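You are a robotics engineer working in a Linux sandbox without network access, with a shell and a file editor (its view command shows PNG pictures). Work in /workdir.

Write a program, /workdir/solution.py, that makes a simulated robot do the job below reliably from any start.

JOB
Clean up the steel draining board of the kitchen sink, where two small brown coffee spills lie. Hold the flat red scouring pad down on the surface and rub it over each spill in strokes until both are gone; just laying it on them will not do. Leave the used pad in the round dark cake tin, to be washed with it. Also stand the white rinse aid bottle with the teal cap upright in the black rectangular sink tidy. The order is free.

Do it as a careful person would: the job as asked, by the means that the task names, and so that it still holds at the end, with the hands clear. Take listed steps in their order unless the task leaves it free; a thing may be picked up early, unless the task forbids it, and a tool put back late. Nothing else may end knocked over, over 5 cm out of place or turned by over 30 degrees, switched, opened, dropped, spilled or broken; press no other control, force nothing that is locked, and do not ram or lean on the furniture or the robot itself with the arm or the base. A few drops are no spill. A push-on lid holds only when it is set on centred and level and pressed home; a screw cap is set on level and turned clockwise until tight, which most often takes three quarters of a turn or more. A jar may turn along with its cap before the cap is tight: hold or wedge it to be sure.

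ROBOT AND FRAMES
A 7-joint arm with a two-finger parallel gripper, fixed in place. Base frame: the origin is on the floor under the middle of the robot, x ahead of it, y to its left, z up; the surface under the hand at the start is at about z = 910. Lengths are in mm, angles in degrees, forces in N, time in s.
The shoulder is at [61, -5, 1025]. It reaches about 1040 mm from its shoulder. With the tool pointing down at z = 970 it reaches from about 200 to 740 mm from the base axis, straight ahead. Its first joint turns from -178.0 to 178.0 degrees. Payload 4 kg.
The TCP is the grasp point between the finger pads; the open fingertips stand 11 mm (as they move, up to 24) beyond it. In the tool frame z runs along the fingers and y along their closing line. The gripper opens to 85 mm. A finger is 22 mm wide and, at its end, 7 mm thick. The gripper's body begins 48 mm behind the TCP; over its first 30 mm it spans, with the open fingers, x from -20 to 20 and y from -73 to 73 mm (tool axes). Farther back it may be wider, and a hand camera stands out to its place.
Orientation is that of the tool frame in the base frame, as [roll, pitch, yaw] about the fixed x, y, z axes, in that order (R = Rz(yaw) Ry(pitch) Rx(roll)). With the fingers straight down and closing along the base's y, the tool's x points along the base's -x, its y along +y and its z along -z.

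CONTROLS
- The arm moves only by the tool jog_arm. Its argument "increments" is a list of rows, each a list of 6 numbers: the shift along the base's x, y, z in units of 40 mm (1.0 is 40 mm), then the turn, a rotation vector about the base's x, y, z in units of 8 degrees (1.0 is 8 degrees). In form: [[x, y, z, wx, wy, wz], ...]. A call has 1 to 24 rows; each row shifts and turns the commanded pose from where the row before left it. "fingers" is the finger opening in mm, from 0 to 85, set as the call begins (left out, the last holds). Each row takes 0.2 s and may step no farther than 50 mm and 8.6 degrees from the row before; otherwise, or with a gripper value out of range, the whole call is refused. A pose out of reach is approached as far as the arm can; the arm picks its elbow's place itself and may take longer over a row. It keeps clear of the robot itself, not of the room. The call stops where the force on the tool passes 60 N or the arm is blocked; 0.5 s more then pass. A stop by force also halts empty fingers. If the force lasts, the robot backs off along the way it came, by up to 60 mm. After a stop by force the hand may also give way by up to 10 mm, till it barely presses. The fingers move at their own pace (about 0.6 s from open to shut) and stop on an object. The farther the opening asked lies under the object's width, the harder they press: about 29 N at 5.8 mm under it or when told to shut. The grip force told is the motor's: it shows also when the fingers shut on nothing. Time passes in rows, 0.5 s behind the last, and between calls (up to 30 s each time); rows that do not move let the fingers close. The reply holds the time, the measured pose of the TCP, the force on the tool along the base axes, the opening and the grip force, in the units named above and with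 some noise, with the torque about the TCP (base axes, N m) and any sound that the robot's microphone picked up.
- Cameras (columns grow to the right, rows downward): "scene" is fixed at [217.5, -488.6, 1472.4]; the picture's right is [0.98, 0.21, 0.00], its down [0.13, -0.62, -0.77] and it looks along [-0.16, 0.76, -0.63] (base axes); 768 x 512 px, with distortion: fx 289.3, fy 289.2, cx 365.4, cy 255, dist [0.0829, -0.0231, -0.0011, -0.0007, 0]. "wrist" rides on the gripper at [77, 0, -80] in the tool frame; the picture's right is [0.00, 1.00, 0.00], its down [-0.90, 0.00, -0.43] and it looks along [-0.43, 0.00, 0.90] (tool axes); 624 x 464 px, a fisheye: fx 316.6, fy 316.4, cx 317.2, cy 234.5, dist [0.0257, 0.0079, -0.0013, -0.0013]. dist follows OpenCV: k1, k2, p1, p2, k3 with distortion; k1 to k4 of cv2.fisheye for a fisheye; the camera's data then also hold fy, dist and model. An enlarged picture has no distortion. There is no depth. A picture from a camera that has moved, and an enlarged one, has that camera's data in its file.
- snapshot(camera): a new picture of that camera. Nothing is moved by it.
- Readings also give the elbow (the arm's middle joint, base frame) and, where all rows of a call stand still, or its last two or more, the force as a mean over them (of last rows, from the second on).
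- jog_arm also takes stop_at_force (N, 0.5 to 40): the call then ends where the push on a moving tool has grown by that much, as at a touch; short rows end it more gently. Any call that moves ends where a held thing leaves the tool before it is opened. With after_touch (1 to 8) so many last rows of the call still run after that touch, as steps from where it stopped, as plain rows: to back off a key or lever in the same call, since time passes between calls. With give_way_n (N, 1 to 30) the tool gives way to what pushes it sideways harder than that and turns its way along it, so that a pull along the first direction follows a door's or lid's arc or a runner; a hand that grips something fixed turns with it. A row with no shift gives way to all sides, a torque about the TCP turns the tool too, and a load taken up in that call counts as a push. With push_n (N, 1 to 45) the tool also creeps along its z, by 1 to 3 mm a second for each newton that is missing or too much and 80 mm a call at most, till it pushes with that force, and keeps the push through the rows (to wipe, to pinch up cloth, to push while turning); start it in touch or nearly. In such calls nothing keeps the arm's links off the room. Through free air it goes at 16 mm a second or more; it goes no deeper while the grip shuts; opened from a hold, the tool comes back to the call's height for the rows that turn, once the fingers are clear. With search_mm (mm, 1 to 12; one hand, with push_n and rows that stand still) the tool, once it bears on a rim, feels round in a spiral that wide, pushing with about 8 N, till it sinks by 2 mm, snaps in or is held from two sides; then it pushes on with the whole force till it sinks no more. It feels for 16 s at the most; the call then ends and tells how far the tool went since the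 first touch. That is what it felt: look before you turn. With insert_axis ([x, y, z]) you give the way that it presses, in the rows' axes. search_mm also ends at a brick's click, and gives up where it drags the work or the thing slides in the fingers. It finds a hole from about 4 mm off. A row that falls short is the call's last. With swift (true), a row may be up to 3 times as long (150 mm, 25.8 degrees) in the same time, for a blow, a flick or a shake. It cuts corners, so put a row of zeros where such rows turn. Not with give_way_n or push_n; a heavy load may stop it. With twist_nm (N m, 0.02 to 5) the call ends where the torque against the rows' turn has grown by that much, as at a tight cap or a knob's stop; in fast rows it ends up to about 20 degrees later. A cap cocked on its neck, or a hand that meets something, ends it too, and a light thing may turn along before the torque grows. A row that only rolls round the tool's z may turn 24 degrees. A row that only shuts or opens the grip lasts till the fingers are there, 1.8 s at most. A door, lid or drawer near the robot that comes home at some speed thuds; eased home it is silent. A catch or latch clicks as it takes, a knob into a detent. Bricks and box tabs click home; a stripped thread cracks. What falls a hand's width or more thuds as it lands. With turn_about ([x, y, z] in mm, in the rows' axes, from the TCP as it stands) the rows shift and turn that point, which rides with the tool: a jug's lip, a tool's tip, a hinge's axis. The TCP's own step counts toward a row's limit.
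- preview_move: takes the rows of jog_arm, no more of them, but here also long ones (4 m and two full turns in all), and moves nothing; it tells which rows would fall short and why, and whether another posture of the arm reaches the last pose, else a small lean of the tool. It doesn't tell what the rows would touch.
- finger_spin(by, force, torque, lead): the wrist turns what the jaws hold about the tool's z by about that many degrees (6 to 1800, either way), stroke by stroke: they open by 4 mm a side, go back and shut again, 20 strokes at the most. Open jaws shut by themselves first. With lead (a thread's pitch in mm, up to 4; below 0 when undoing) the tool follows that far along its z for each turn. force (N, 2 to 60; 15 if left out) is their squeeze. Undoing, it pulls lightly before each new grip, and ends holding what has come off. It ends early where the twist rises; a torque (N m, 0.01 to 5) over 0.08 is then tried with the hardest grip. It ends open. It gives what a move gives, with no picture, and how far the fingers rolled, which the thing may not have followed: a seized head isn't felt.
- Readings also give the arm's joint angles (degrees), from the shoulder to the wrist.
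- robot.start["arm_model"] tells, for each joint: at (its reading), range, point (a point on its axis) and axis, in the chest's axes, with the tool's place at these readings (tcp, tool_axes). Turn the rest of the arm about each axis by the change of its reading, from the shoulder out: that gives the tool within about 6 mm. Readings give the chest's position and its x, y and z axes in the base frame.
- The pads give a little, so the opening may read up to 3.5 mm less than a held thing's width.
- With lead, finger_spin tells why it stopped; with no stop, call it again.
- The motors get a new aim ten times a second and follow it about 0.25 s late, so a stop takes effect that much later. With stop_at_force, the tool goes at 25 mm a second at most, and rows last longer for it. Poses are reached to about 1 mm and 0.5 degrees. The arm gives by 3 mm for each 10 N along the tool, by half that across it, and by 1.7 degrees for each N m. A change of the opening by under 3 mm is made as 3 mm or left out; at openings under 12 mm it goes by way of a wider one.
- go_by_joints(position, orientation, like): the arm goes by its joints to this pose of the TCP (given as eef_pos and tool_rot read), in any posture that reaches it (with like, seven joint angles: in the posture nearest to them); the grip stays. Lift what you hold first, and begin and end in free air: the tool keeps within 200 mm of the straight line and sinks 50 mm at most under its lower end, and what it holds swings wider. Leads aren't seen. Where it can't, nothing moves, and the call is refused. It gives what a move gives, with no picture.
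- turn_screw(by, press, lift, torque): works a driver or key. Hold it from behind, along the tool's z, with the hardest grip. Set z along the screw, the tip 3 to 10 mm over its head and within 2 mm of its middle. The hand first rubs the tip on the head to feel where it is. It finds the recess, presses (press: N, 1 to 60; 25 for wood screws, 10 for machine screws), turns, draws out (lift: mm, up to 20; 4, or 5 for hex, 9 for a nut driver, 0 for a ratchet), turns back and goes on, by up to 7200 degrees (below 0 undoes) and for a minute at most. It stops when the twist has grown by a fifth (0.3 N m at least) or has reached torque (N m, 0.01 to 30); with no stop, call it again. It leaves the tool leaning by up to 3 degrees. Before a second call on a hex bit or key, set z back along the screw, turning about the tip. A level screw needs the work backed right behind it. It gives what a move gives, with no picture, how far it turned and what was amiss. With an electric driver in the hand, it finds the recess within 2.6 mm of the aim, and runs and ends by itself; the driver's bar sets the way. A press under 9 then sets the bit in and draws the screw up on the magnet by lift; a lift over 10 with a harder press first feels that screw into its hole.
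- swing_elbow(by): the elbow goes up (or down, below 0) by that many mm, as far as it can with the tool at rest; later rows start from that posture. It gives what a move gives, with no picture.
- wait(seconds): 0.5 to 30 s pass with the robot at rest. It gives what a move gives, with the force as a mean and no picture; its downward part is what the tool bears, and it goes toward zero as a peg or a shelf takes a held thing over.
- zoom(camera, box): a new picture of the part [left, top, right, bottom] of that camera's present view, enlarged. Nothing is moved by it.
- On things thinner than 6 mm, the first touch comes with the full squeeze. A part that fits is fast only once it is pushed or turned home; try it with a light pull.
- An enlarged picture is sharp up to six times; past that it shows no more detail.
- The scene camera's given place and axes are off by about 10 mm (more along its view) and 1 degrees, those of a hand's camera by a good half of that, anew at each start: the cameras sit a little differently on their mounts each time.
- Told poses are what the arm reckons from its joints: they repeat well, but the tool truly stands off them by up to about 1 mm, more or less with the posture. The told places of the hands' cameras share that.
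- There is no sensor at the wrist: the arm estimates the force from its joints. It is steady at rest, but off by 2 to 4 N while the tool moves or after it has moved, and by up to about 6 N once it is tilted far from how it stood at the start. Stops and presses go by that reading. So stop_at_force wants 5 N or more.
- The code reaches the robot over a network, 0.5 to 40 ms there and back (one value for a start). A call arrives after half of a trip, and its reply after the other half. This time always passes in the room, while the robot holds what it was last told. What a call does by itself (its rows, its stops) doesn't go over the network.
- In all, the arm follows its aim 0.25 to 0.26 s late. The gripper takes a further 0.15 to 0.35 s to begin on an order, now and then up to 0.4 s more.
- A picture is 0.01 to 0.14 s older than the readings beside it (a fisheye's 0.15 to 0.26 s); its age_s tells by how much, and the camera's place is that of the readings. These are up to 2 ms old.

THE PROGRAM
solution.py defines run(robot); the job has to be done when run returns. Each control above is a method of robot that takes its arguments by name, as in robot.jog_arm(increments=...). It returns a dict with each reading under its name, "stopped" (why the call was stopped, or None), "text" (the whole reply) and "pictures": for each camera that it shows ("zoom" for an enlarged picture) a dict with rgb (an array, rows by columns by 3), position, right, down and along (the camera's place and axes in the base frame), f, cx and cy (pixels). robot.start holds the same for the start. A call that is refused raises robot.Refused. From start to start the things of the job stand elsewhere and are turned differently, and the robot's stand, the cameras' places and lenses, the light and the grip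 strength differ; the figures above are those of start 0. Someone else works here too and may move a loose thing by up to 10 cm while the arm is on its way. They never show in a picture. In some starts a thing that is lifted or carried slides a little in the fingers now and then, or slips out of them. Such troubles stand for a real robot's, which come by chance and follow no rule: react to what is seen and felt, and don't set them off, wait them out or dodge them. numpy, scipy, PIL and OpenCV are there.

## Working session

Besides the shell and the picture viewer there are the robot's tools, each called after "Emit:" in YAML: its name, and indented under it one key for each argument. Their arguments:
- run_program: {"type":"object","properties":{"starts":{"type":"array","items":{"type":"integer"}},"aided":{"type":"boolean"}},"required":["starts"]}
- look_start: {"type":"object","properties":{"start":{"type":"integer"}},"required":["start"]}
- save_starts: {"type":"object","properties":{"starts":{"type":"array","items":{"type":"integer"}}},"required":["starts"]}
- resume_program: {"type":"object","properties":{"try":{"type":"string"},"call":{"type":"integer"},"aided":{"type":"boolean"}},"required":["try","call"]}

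Start 0 reads:
clock: 0.0
eef_pos: [435.6, 202.2, 1173.9]
tool_rot: [180.0, 0.0, 179.9]
wrist_force: [0.0, 0.0, 0.0]
moment: [0.0, 0.0, 0.0]
gripper_width: 85.2
grip_force: 0.0
joint angles: [12.5, 17.8, -24.5, 63.2, 7.4, 100.4, 145.3]
elbow: [184.9, 20.9, 1425.9]
chest position: [-0.1, 0.1, 1025.0]
chest axes: [[1.0, -0.0004, 0.0], [0.0004, 1.0, 0.0], [0.0, 0.0, 1.0]]
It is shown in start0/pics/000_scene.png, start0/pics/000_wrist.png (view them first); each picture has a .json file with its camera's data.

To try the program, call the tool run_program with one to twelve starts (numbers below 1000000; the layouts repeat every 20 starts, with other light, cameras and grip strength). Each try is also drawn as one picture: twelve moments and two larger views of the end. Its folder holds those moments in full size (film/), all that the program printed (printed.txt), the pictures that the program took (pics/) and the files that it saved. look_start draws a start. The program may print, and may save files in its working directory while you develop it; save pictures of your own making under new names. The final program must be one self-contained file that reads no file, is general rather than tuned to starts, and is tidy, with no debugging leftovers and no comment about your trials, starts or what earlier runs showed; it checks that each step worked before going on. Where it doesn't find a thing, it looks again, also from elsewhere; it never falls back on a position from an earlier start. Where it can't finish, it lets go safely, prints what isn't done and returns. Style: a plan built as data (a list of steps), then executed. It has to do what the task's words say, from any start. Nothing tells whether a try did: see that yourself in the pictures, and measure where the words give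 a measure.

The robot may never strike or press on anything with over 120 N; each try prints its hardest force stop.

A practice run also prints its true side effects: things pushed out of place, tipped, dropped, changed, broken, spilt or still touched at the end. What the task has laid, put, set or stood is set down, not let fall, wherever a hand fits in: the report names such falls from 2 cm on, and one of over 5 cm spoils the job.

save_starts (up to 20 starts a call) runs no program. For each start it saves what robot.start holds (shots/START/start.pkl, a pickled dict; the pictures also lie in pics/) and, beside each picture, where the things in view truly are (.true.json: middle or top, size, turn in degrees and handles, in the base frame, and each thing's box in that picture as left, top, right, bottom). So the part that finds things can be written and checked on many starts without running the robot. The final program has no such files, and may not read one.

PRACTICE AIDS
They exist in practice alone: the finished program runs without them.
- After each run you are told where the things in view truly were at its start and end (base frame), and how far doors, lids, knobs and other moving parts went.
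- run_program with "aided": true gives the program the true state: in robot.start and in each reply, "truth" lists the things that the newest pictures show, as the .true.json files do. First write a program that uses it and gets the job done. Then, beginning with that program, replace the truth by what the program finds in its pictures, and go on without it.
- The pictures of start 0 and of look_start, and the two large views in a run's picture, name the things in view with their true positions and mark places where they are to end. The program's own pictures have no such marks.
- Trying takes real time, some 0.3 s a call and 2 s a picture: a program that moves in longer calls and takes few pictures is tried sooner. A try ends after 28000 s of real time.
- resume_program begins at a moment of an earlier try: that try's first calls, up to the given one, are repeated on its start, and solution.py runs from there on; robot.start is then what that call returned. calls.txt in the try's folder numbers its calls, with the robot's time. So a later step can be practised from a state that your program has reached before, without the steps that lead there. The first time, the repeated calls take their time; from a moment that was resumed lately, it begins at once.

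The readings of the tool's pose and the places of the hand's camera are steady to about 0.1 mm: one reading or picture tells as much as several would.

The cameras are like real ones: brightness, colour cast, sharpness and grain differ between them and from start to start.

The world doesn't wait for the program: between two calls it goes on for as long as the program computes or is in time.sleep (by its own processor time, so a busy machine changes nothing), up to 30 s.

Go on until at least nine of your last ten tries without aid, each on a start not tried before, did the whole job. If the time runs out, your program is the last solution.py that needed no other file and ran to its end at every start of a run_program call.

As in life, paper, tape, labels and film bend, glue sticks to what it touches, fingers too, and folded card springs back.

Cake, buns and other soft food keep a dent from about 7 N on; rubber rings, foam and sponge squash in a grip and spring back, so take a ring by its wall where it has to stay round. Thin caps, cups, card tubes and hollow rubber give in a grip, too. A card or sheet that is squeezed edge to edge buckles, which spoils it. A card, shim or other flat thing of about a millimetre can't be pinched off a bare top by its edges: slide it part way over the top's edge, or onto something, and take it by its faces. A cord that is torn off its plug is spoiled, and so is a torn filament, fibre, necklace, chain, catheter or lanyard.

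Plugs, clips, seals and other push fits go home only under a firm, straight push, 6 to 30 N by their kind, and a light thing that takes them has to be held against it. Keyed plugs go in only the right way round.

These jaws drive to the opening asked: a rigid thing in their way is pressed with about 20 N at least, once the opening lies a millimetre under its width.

```bash
cd /workdir; ls -laR . | head -50; cat start0/pics/*.json; nproc; python3 -c "import cv2, scipy, numpy; print(cv2.__version__, scipy.__version__, numpy.__version__)"; pip list 2>/dev/null
```

```text
.:
total 16
drwxr-xr-x  4 agent agent 4096 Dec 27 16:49 .
drwxr-xr-x 22 root  root  4096 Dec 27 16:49 ..
drwxr-xr-x  2 agent agent 4096 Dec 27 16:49 pics
drwxr-xr-x  3 agent agent 4096 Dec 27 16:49 start0

./pics:
total 8
drwxr-xr-x 2 agent agent 4096 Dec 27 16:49 .
drwxr-xr-x 4 agent agent 4096 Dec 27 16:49 ..

./start0:
total 12
drwxr-xr-x 3 agent agent 4096 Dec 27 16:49 .
drwxr-xr-x 4 agent agent 4096 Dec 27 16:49 ..
drwxr-xr-x 2 agent agent 4096 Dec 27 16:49 pics

./start0/pics:
total 952
drwxr-xr-x 2 agent agent   4096 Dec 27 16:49 .
drwxr-xr-x 3 agent agent   4096 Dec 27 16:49 ..
-rw-r--r-- 1 agent agent    273 Jan  1  1970 000_scene.json
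-rw-r--r-- 1 agent agent 613937 Jan  1  1970 000_scene.png
-rw-r--r-- 1 agent agent    268 Jan  1  1970 000_wrist.json
-rw-r--r-- 1 agent agent 340544 Jan  1  1970 000_wrist.png
{"position": [217.5, -488.6, 1472.4], "right": [0.9774, 0.2113, 0.0], "down": [0.134, -0.62, -0.7731], "along": [-0.1633, 0.7556, -0.6343], "f": 289.3, "cx": 365.4, "cy": 255.0, "fy": 289.2, "dist": [0.0829, -0.0231, -0.0011, -0.0007, 0], "model": "radial", "age_s": 0.123}{"position": [358.3, 202.9, 1254.0], "right": [0.0009, 1.0, 0.0012], "down": [0.903, -0.0014, 0.4298], "along": [0.4298, 0.0006, -0.903], "f": 316.6, "cx": 317.2, "cy": 234.5, "fy": 316.4, "dist": [0.0257, 0.0079, -0.0013, -0.0013], "model": "fisheye", "age_s": 0.218}2
4.12.0 1.16.1 2.3.5
```

View /workdir/start0/pics/000_scene.png

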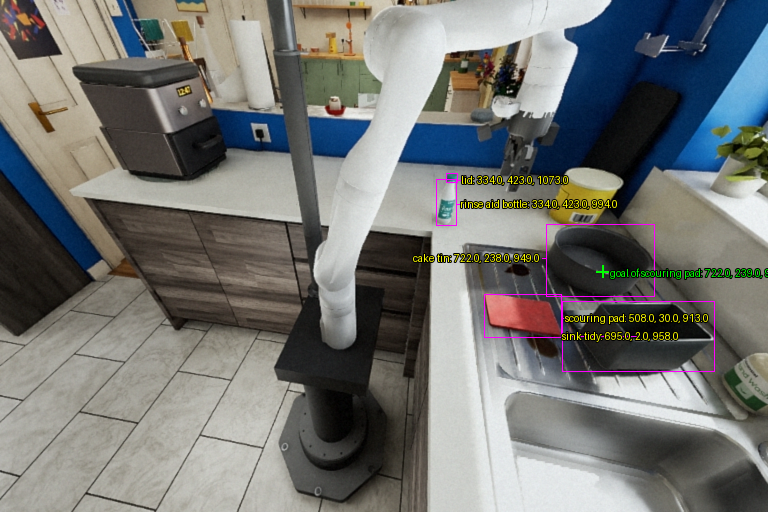

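View /workdir/start0/pics/000_wrist.png

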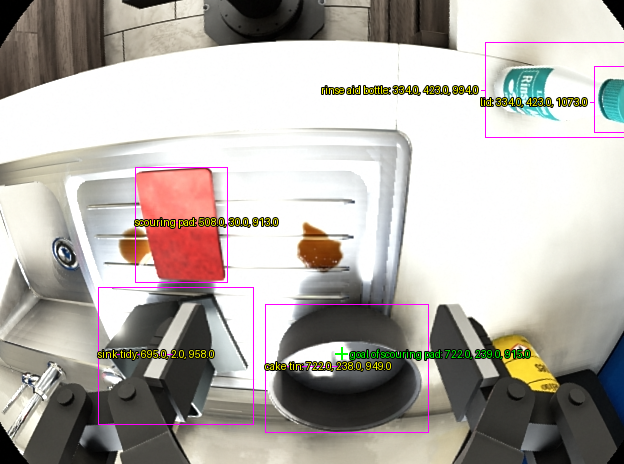

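Emit:
save_starts:
  starts: [0,1,2,3,4,5,6,7,8,9,10,11,12,13,14,15,16,17,18,19]

```text
shots/0: start.pkl, pics/000_scene.true.json, pics/000_wrist.true.json
shots/1: start.pkl, pics/000_scene.true.json, pics/000_wrist.true.json
shots/2: start.pkl, pics/000_scene.true.json, pics/000_wrist.true.json
shots/3: start.pkl, pics/000_scene.true.json, pics/000_wrist.true.json
shots/4: start.pkl, pics/000_scene.true.json, pics/000_wrist.true.json
shots/5: start.pkl, pics/000_scene.true.json, pics/000_wrist.true.json
shots/6: start.pkl, pics/000_scene.true.json, pics/000_wrist.true.json
shots/7: start.pkl, pics/000_scene.true.json, pics/000_wrist.true.json
shots/8: start.pkl, pics/000_scene.true.json, pics/000_wrist.true.json
shots/9: start.pkl, pics/000_scene.true.json, pics/000_wrist.true.json
shots/10: start.pkl, pics/000_scene.true.json, pics/000_wrist.true.json
shots/11: start.pkl, pics/000_scene.true.json, pics/000_wrist.true.json
shots/12: start.pkl, pics/000_scene.true.json, pics/000_wrist.true.json
shots/13: start.pkl, pics/000_scene.true.json, pics/000_wrist.true.json
shots/14: start.pkl, pics/000_scene.true.json, pics/000_wrist.true.json
shots/15: start.pkl, pics/000_scene.true.json, pics/000_wrist.true.json
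shots/16: start.pkl, pics/000_scene.true.json, pics/000_wrist.true.json
shots/17: start.pkl, pics/000_scene.true.json, pics/000_wrist.true.json
shots/18: start.pkl, pics/000_scene.true.json, pics/000_wrist.true.json
shots/19: start.pkl, pics/000_scene.true.json, pics/000_wrist.true.json
```

```bash
cd /workdir; ls -la shots/0 shots/0/pics; cat shots/0/pics/000_scene.true.json; echo; cat shots/0/pics/000_wrist.true.json; echo; python3 -c "
import pickle
d=pickle.load(open('shots/0/start.pkl','rb'))
for k,v in d.items():
    if k=='pictures':
        for c,p in v.items():
            print(c,{a:(b.shape if hasattr(b,'shape') else b) for a,b in p.items()})
    else: print(k,':',v)
"
```

```text
shots/0:
total 2016
drwxr-xr-x  3 agent agent    4096 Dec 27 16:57 .
drwxr-xr-x 22 agent agent    4096 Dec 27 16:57 ..
drwxr-xr-x  2 agent agent    4096 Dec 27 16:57 pics
-rw-r--r--  1 agent agent 2051148 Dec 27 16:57 start.pkl

shots/0/pics:
total 984
drwxr-xr-x 2 agent agent   4096 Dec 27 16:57 .
drwxr-xr-x 3 agent agent   4096 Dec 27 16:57 ..
-rw-r--r-- 1 agent agent    273 Jan  1  1970 000_scene.json
-rw-r--r-- 1 agent agent 633275 Jan  1  1970 000_scene.png
-rw-r--r-- 1 agent agent    967 Jan  1  1970 000_scene.true.json
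-rw-r--r-- 1 agent agent    268 Jan  1  1970 000_wrist.json
-rw-r--r-- 1 agent agent 347315 Jan  1  1970 000_wrist.png
-rw-r--r-- 1 agent agent    964 Jan  1  1970 000_wrist.true.json
{"time_s": 0.0, "things": [{"name": "rinse aid bottle", "centre": [334.0, 423.0, 994.0], "size": [52.0, 52.0, 168.0], "yaw": 33.0, "tilt": 0, "foot_top_z": [910.0, 1078.0], "box": [436, 179, 456, 225]}, {"name": "scouring pad", "centre": [508.0, 30.0, 913.0], "size": [150.0, 100.0, 9.0], "yaw": 180.0, "tilt": 0, "foot_top_z": [908.0, 917.0], "box": [484, 294, 561, 337]}, {"name": "cake tin", "top": [722.0, 239.0, 915.0], "size": [146.0, 146.0], "yaw": 180.0}, {"name": "lid", "centre": [334.0, 423.0, 1073.0], "size": [32.0, 32.0, 16.0], "yaw": 33.0, "tilt": 0, "foot_top_z": [1065.0, 1081.0], "box": [446, 173, 457, 182]}, {"name": "cake tin", "centre": [722.0, 238.0, 949.0], "size": [210.0, 207.0, 75.0], "yaw": 180.0, "tilt": 2, "foot_top_z": [908.0, 990.0], "box": [546, 224, 654, 296]}, {"name": "sink tidy", "centre": [695.0, 2.0, 958.0], "size": [145.0, 150.0, 100.0], "yaw": 102.0, "tilt": 0, "foot_top_z": [908.0, 1008.0], "box": [562, 301, 714, 371]}]}
{"time_s": 0.0, "things": [{"name": "rinse aid bottle", "centre": [334.0, 423.0, 994.0], "size": [52.0, 52.0, 168.0], "yaw": 33.0, "tilt": 0, "foot_top_z": [910.0, 1078.0], "box": [485, 42, 626, 137]}, {"name": "scouring pad", "centre": [508.0, 30.0, 913.0], "size": [150.0, 100.0, 9.0], "yaw": 180.0, "tilt": 0, "foot_top_z": [908.0, 917.0], "box": [135, 167, 227, 282]}, {"name": "cake tin", "top": [722.0, 239.0, 915.0], "size": [146.0, 146.0], "yaw": 180.0}, {"name": "lid", "centre": [334.0, 423.0, 1073.0], "size": [32.0, 32.0, 16.0], "yaw": 33.0, "tilt": 0, "foot_top_z": [1065.0, 1081.0], "box": [594, 66, 649, 132]}, {"name": "cake tin", "centre":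 [722.0, 238.0, 949.0], "size": [210.0, 207.0, 75.0], "yaw": 180.0, "tilt": 2, "foot_top_z": [908.0, 990.0], "box": [265, 304, 428, 432]}, {"name": "sink tidy", "centre": [695.0, 2.0, 958.0], "size": [145.0, 150.0, 100.0], "yaw": 102.0, "tilt": 0, "foot_top_z": [908.0, 1008.0], "box": [98, 287, 253, 424]}]}
stopped : None
text : clock: 0.0
eef_pos: [435.6, 202.2, 1173.9]
tool_rot: [180.0, 0.0, 179.9]
wrist_force: [0.0, 0.0, 0.0]
moment: [0.0, 0.0, 0.0]
gripper_width: 85.2
grip_force: 0.0
joint angles: [12.5, 17.8, -24.5, 63.2, 7.4, 100.4, 145.3]
elbow: [184.9, 20.9, 1425.9]
chest position: [-0.1, 0.1, 1025.0]
chest axes: [[1.0, -0.0004, 0.0], [0.0004, 1.0, 0.0], [0.0, 0.0, 1.0]]
clock : 0.0
eef_pos : [435.6, 202.2, 1173.9]
tool_rot : [180.0, 0.0, 179.9]
wrist_force : [0.0, 0.0, 0.0]
moment : [0.0, 0.0, 0.0]
gripper_width : 85.2
grip_force : 0.0
joint angles : [12.5, 17.8, -24.5, 63.2, 7.4, 100.4, 145.3]
elbow : [184.9, 20.9, 1425.9]
chest position : [-0.1, 0.1, 1025.0]
chest axes : [[1.0, -0.0004, 0.0], [0.0004, 1.0, 0.0], [0.0, 0.0, 1.0]]
scene {'position': (3,), 'right': (3,), 'down': (3,), 'along': (3,), 'f': 289.3, 'cx': 365.4, 'cy': 255.0, 'fy': 289.2, 'dist': (5,), 'model': 'radial', 'age_s': 0.123, 'rgb': (512, 768, 3)}
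wrist {'position': (3,), 'right': (3,), 'down': (3,), 'along': (3,), 'f': 316.6, 'cx': 317.2, 'cy': 234.5, 'fy': 316.4, 'dist': (4,), 'model': 'fisheye', 'age_s': 0.218, 'rgb': (464, 624, 3)}
arm_model : {'at': [12.48, 17.84, -24.46, 63.22, 7.42, 100.35, 145.33], 'range': [[-175.0, 175.0], [-126.0, 126.0], [-175.0, 175.0], [2.0, 145.0], [-175.0, 175.0], [-117.0, 117.0], [-175.0, 175.0]], 'point': [[60.0, 0.0, -128.4], [61.2, -5.2, 0.0], [125.5, 2.5, 200.3], [184.7, 21.5, 401.3], [349.8, 142.9, 439.6], [435.6, 202.2, 458.7], [435.5, 202.3, 291.2]], 'axis': [[0.0, 0.0, 1.0], [-0.2161, 0.9764, 0.0], [-0.2991, -0.0662, -0.9519], [-0.5815, 0.8036, 0.1268], [-0.8102, -0.5579, -0.1799], [-0.5671, 0.8236, -0.0002], [-0.0003, 0.0, 1.0]], 'slides': [False, False, False, False, False, False, False], 'tcp': [435.6, 202.3, 149.2], 'tool_axes': [[-1.0, 0.002, -0.0003], [0.002, 1.0, 0.0], [0.0003, 0.0, -1.0]]}
```

```bash
cd /workdir; mkdir -p dev; cat > dev/sheet.py <<'E'
import pickle, json, numpy as np, cv2
W=[];S=[]
for i in range(20):
    d=pickle.load(open(f'shots/{i}/start.pkl','rb'))
    w=d['pictures']['wrist']['rgb'].copy(); s=d['pictures']['scene']['rgb'].copy()
    cv2.putText(w,str(i),(10,30),0,1,(255,0,255),2); 
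    s=s[100:440,330:].copy()
    cv2.putText(s,str(i),(10,30),0,1,(255,0,255),2)
    W.append(w);S.append(s)
    t=json.load(open(f'shots/{i}/pics/000_scene.true.json'))['things']
    print(i,d['eef_pos'],d['tool_rot'],d['chest position'],d['chest axes'][0],d['pictures']['scene']['position'])
    for x in t:
        print('    ',x['name'],x.get('centre',x.get('top')),x['size'],x['yaw'],x.get('tilt'),x.get('foot_top_z'))
for k in range(0,20,6):
    ws=W[k:k+6]; ws+= [ws[0]*0]*(6-len(ws))
    cv2.imwrite(f'dev/w{k}.png',np.vstack([np.hstack(ws[:3]),np.hstack(ws[3:])])[...,::-1])
for k in range(0,20,12):
    ws=S[k:k+12]; ws+= [ws[0]*0]*(12-len(ws))
    cv2.imwrite(f'dev/s{k}.png',np.vstack([np.hstack(ws[:4]),np.hstack(ws[4:8]),np.hstack(ws[8:])])[...,::-1])
E
python3 dev/sheet.py
```

```text
0 [435.6, 202.2, 1173.9] [180.0, 0.0, 179.9] [-0.1, 0.1, 1025.0] [1.0, -0.0004, 0.0] [ 217.5 -488.6 1472.4]
     rinse aid bottle [334.0, 423.0, 994.0] [52.0, 52.0, 168.0] 33.0 0 [910.0, 1078.0]
     scouring pad [508.0, 30.0, 913.0] [150.0, 100.0, 9.0] 180.0 0 [908.0, 917.0]
     cake tin [722.0, 239.0, 915.0] [146.0, 146.0] 180.0 None None
     lid [334.0, 423.0, 1073.0] [32.0, 32.0, 16.0] 33.0 0 [1065.0, 1081.0]
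     cake tin [722.0, 238.0, 949.0] [210.0, 207.0, 75.0] 180.0 2 [908.0, 990.0]
     sink tidy [695.0, 2.0, 958.0] [145.0, 150.0, 100.0] 102.0 0 [908.0, 1008.0]
1 [237.5, 292.3, 1174.7] [179.8, 0.0, -179.9] [0.1, -0.1, 1024.8] [1.0, -0.0004, 0.0] [ 398.2  495.  1467.9]
     rinse aid bottle [431.0, 540.0, 994.0] [52.0, 52.0, 168.0] 141.0 0 [910.0, 1078.0]
     scouring pad [508.0, 130.0, 913.0] [150.0, 100.0, 9.0] 180.0 0 [908.0, 917.0]
     cake tin [722.0, 339.0, 915.0] [146.0, 146.0] 180.0 None None
     lid [431.0, 540.0, 1073.0] [32.0, 32.0, 16.0] 141.0 0 [1065.0, 1081.0]
2 [363.2, 96.1, 1173.7] [179.9, -0.1, 180.0] [-0.0, 0.1, 1024.8] [1.0, -0.0004, 0.0] [  59.9  503.6 1631.3]
     rinse aid bottle [440.0, 540.0, 994.0] [52.0, 52.0, 168.0] -141.0 0 [910.0, 1078.0]
     scouring pad [508.0, 80.0, 913.0] [150.0, 100.0, 9.0] 180.0 0 [908.0, 917.0]
     cake tin [722.0, 289.0, 915.0] [146.0, 146.0] 180.0 None None
     sink tidy [715.0, 47.0, 958.0] [145.0, 150.0, 100.0] 18.0 0 [908.0, 1008.0]
3 [242.2, 287.9, 1196.2] [-180.0, 0.0, 180.0] [-0.0, 0.1, 1024.7] [1.0, 0.0, 0.0] [ 394.9  642.6 1469.9]
     rinse aid bottle [256.0, 451.0, 994.0] [52.0, 52.0, 168.0] 123.0 0 [910.0, 1078.0]
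     sink tidy [735.0, 28.0, 912.0] [82.0, 142.0] -175.0 None None
     scouring pad [508.0, 80.0, 913.0] [150.0, 100.0, 9.0] 180.0 0 [908.0, 917.0]
     cake tin [722.0, 290.0, 915.0] [146.0, 146.0] 180.0 None None
     lid [256.0, 451.0, 1073.0] [32.0, 32.0, 16.0] 123.0 0 [1065.0, 1081.0]
4 [377.4, 193.8, 1242.7] [180.0, 0.1, 179.9] [-0.1, 0.0, 1024.8] [1.0, -0.0004, 0.0] [ 227.9 -489.5 1634.5]
     rinse aid bottle [347.0, 464.0, 994.0] [52.0, 52.0, 168.0] -97.0 0 [910.0, 1078.0]
     scouring pad [558.0, 80.0, 913.0] [150.0, 100.0, 9.0] 180.0 0 [908.0, 917.0]
     cake tin [772.0, 289.0, 915.0] [146.0, 146.0] 180.0 None None
     lid [347.0, 464.0, 1073.0] [32.0, 32.0, 16.0] -97.0 0 [1065.0, 1081.0]
5 [372.5, -59.5, 1174.2] [179.9, 0.4, 179.9] [0.0, 0.1, 1024.8] [1.0, 0.0, 0.0] [ 224.9  495.9 1628.3]
     rinse aid bottle [551.0, 692.0, 994.0] [52.0, 52.0, 168.0] 69.0 0 [910.0, 1078.0]
     sink tidy [775.0, 19.0, 912.0] [82.0, 142.0] -180.0 None None
     scouring pad [564.0, 92.0, 913.0] [150.0, 100.0, 9.0] 161.0 0 [908.0, 917.0]
     cake tin [772.0, 290.0, 915.0] [146.0, 146.0] 180.0 None None
6 [367.8, -79.4, 1214.9] [180.0, 0.0, 179.9] [0.1, -0.1, 1024.9] [1.0, -0.0004, 0.0] [  56.9  491.5 1471.6]
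     rinse aid bottle [401.0, 522.0, 994.0] [52.0, 52.0, 168.0] 118.0 0 [910.0, 1078.0]
     scouring pad [558.0, 130.0, 913.0] [150.0, 100.0, 9.0] 180.0 0 [908.0, 917.0]
     cake tin [772.0, 339.0, 915.0] [146.0, 146.0] 180.0 None None
7 [430.6, 161.7, 1196.0] [-180.0, 0.0, 179.9] [0.1, 0.2, 1024.8] [1.0, -0.0004, 0.0] [  59.4 -644.4 1631.7]
     rinse aid bottle [434.0, 473.0, 994.0] [52.0, 52.0, 168.0] -11.0 0 [910.0, 1078.0]
     scouring pad [506.0, 48.0, 913.0] [150.0, 100.0, 9.0] 95.0 0 [908.0, 917.0]
     cake tin [722.0, 239.0, 915.0] [146.0, 146.0] 180.0 None None
     lid [434.0, 473.0, 1073.0] [32.0, 32.0, 16.0] -11.0 0 [1065.0, 1081.0]
     cake tin [722.0, 238.0, 949.0] [210.0, 207.0, 75.0] 180.0 2 [908.0, 990.0]
     sink tidy [704.0, -39.0, 958.0] [145.0, 150.0, 100.0] 158.0 0 [908.0, 1008.0]
8 [372.5, 53.8, 1174.1] [180.0, 0.0, 179.9] [-0.1, -0.1, 1024.7] [1.0, -0.0004, 0.0] [  60.3  500.3 1471. ]
     rinse aid bottle [284.0, 583.0, 994.0] [52.0, 52.0, 168.0] 119.0 0 [910.0, 1078.0]
     scouring pad [508.0, 130.0, 913.0] [150.0, 100.0, 9.0] 180.0 0 [908.0, 917.0]
     cake tin [722.0, 339.0, 915.0] [146.0, 146.0] 180.0 None None
     sink tidy [709.0, 106.0, 958.0] [145.0, 150.0, 100.0] 130.0 0 [908.0, 1008.0]
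9 [220.8, 304.6, 1174.2] [-180.0, -0.1, -180.0] [0.0, 0.1, 1024.9] [1.0, -0.0004, 0.0] [ 398.9 -488.6 1632.1]
     rinse aid bottle [397.0, 624.0, 994.0] [52.0, 52.0, 168.0] -68.0 0 [910.0, 1078.0]
     scouring pad [508.0, 30.0, 913.0] [150.0, 100.0, 9.0] 180.0 0 [908.0, 917.0]
     cake tin [722.0, 239.0, 915.0] [146.0, 146.0] 180.0 None None
     lid [397.0, 624.0, 1073.0] [32.0, 32.0, 16.0] -68.0 0 [1065.0, 1081.0]
10 [323.7, 326.8, 1207.6] [180.0, 0.0, 179.9] [-0.1, 0.1, 1024.9] [1.0, -0.0004, 0.0] [ 402.7  492.6 1469.1]
     rinse aid bottle [669.0, 590.0, 994.0] [52.0, 52.0, 168.0] -65.0 0 [910.0, 1078.0]
     sink tidy [820.0, 120.0, 912.0] [82.0, 142.0] 180.0 None None
     scouring pad [575.0, 129.0, 913.0] [150.0, 100.0, 9.0] -116.0 0 [908.0, 917.0]
     cake tin [772.0, 339.0, 915.0] [146.0, 146.0] 180.0 None None
11 [363.5, 99.9, 1198.6] [179.9, 0.1, 179.9] [-0.0, 0.2, 1024.9] [1.0, -0.0004, 0.0] [ 227.6  499.5 1629. ]
     rinse aid bottle [429.0, 593.0, 994.0] [52.0, 52.0, 168.0] 170.0 0 [910.0, 1078.0]
     scouring pad [525.0, 87.0, 913.0] [150.0, 100.0, 9.0] -65.0 0 [908.0, 917.0]
     cake tin [722.0, 289.0, 915.0] [146.0, 146.0] 180.0 None None
     sink tidy [706.0, 60.0, 958.0] [145.0, 150.0, 100.0] -162.0 0 [908.0, 1008.0]
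12 [230.1, 297.8, 1173.9] [-180.0, 0.0, -180.0] [0.0, -0.1, 1024.9] [1.0, -0.0004, 0.0] [ 398.9  496.4 1627.3]
     rinse aid bottle [405.0, 465.0, 994.0] [52.0, 52.0, 168.0] -147.0 0 [910.0, 1078.0]
     scouring pad [508.0, 80.0, 913.0] [150.0, 100.0, 9.0] 180.0 0 [908.0, 917.0]
     cake tin [722.0, 289.0, 915.0] [146.0, 146.0] 180.0 None None
     lid [405.0, 465.0, 1073.0] [32.0, 32.0, 16.0] -147.0 0 [1065.0, 1081.0]
13 [374.1, -41.8, 1173.9] [180.0, 0.1, 180.0] [0.0, 0.2, 1024.7] [1.0, -0.0004, 0.0] [ 226.   494.5 1629.3]
     rinse aid bottle [427.0, 529.0, 994.0] [52.0, 52.0, 168.0] -57.0 0 [910.0, 1078.0]
     scouring pad [560.0, 120.0, 913.0] [150.0, 100.0, 9.0] -105.0 0 [908.0, 917.0]
     cake tin [772.0, 339.0, 915.0] [146.0, 146.0] 180.0 None None
14 [229.6, 298.1, 1174.0] [-180.0, 0.0, 179.9] [-0.2, 0.1, 1024.7] [1.0, -0.0004, 0.0] [ 398.   495.7 1467.7]
     rinse aid bottle [328.0, 518.0, 994.0] [52.0, 52.0, 168.0] -142.0 0 [910.0, 1078.0]
     sink tidy [803.0, 100.0, 912.0] [82.0, 142.0] 174.0 None None
     scouring pad [558.0, 130.0, 913.0] [150.0, 100.0, 9.0] 180.0 0 [908.0, 917.0]
     cake tin [772.0, 339.0, 915.0] [146.0, 146.0] 180.0 None None
     lid [328.0, 518.0, 1073.0] [32.0, 32.0, 16.0] -142.0 0 [1065.0, 1081.0]
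15 [352.9, -130.2, 1174.0] [180.0, 0.0, 179.9] [0.1, -0.0, 1024.9] [1.0, -0.0004, 0.0] [ 225.8  494.5 1629.2]
     rinse aid bottle [322.0, 460.0, 994.0] [52.0, 52.0, 168.0] -79.0 0 [910.0, 1078.0]
     scouring pad [515.0, 18.0, 913.0] [150.0, 100.0, 9.0] 121.0 0 [908.0, 917.0]
     cake tin [722.0, 239.0, 915.0] [146.0, 146.0] 180.0 None None
     sink tidy [703.0, -25.0, 958.0] [145.0, 150.0, 100.0] 164.0 0 [908.0, 1008.0]
16 [206.3, 314.5, 1174.3] [179.9, 0.0, -180.0] [-0.1, -0.2, 1024.7] [1.0, 0.0, 0.0] [ 226.2  490.1 1472.4]
     rinse aid bottle [528.0, 390.0, 994.0] [52.0, 52.0, 168.0] -33.0 0 [910.0, 1078.0]
     scouring pad [558.0, 80.0, 913.0] [150.0, 100.0, 9.0] 180.0 0 [908.0, 917.0]
     cake tin [772.0, 290.0, 915.0] [146.0, 146.0] 180.0 None None
     lid [528.0, 390.0, 1073.0] [32.0, 32.0, 16.0] -33.0 0 [1065.0, 1081.0]
17 [222.9, 302.5, 1173.5] [-179.9, -0.1, -180.0] [0.1, 0.1, 1024.8] [1.0, -0.0004, 0.0] [ 224.9  640.5 1631.3]
     rinse aid bottle [530.0, 454.0, 994.0] [52.0, 52.0, 168.0] -100.0 0 [910.0, 1078.0]
     scouring pad [517.0, 20.0, 913.0] [150.0, 100.0, 9.0] 107.0 0 [908.0, 917.0]
     cake tin [722.0, 239.0, 915.0] [146.0, 146.0] 180.0 None None
     lid [530.0, 454.0, 1073.0] [32.0, 32.0, 16.0] -100.0 0 [1065.0, 1081.0]
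18 [391.8, 240.6, 1173.3] [180.0, -0.1, -179.9] [0.1, 0.1, 1024.7] [1.0, 0.0, 0.0] [ 399.2  494.5 1628. ]
     rinse aid bottle [446.0, 463.0, 994.0] [52.0, 52.0, 168.0] 43.0 0 [910.0, 1078.0]
     sink tidy [719.0, 71.0, 912.0] [82.0, 142.0] -170.0 None None
     scouring pad [508.0, 80.0, 913.0] [150.0, 100.0, 9.0] 180.0 0 [908.0, 917.0]
     cake tin [722.0, 290.0, 915.0] [146.0, 146.0] 180.0 None None
     lid [446.0, 463.0, 1073.0] [32.0, 32.0, 16.0] 43.0 0 [1065.0, 1081.0]
     cake tin [722.0, 288.0, 949.0] [210.0, 207.0, 75.0] 180.0 2 [908.0, 990.0]
     sink tidy [692.0, 66.0, 958.0] [145.0, 150.0, 100.0] -170.0 0 [908.0, 1008.0]
19 [368.5, 78.2, 1173.9] [-179.9, 0.1, 180.0] [-0.1, 0.1, 1024.8] [1.0, -0.0004, 0.0] [ 221.5  642.5 1629. ]
     rinse aid bottle [455.0, 624.0, 994.0] [52.0, 52.0, 168.0] 157.0 0 [910.0, 1078.0]
     sink tidy [769.0, -58.0, 913.0] [82.0, 142.0] 173.0 None None
     scouring pad [490.0, 26.0, 913.0] [150.0, 100.0, 9.0] -82.0 0 [908.0, 917.0]
     cake tin [729.0, 170.0, 913.0] [146.0, 146.0] 90.0 None None
     cake tin [729.0, 170.0, 947.0] [210.0, 207.0, 75.0] 90.0 1 [908.0, 985.0]
```

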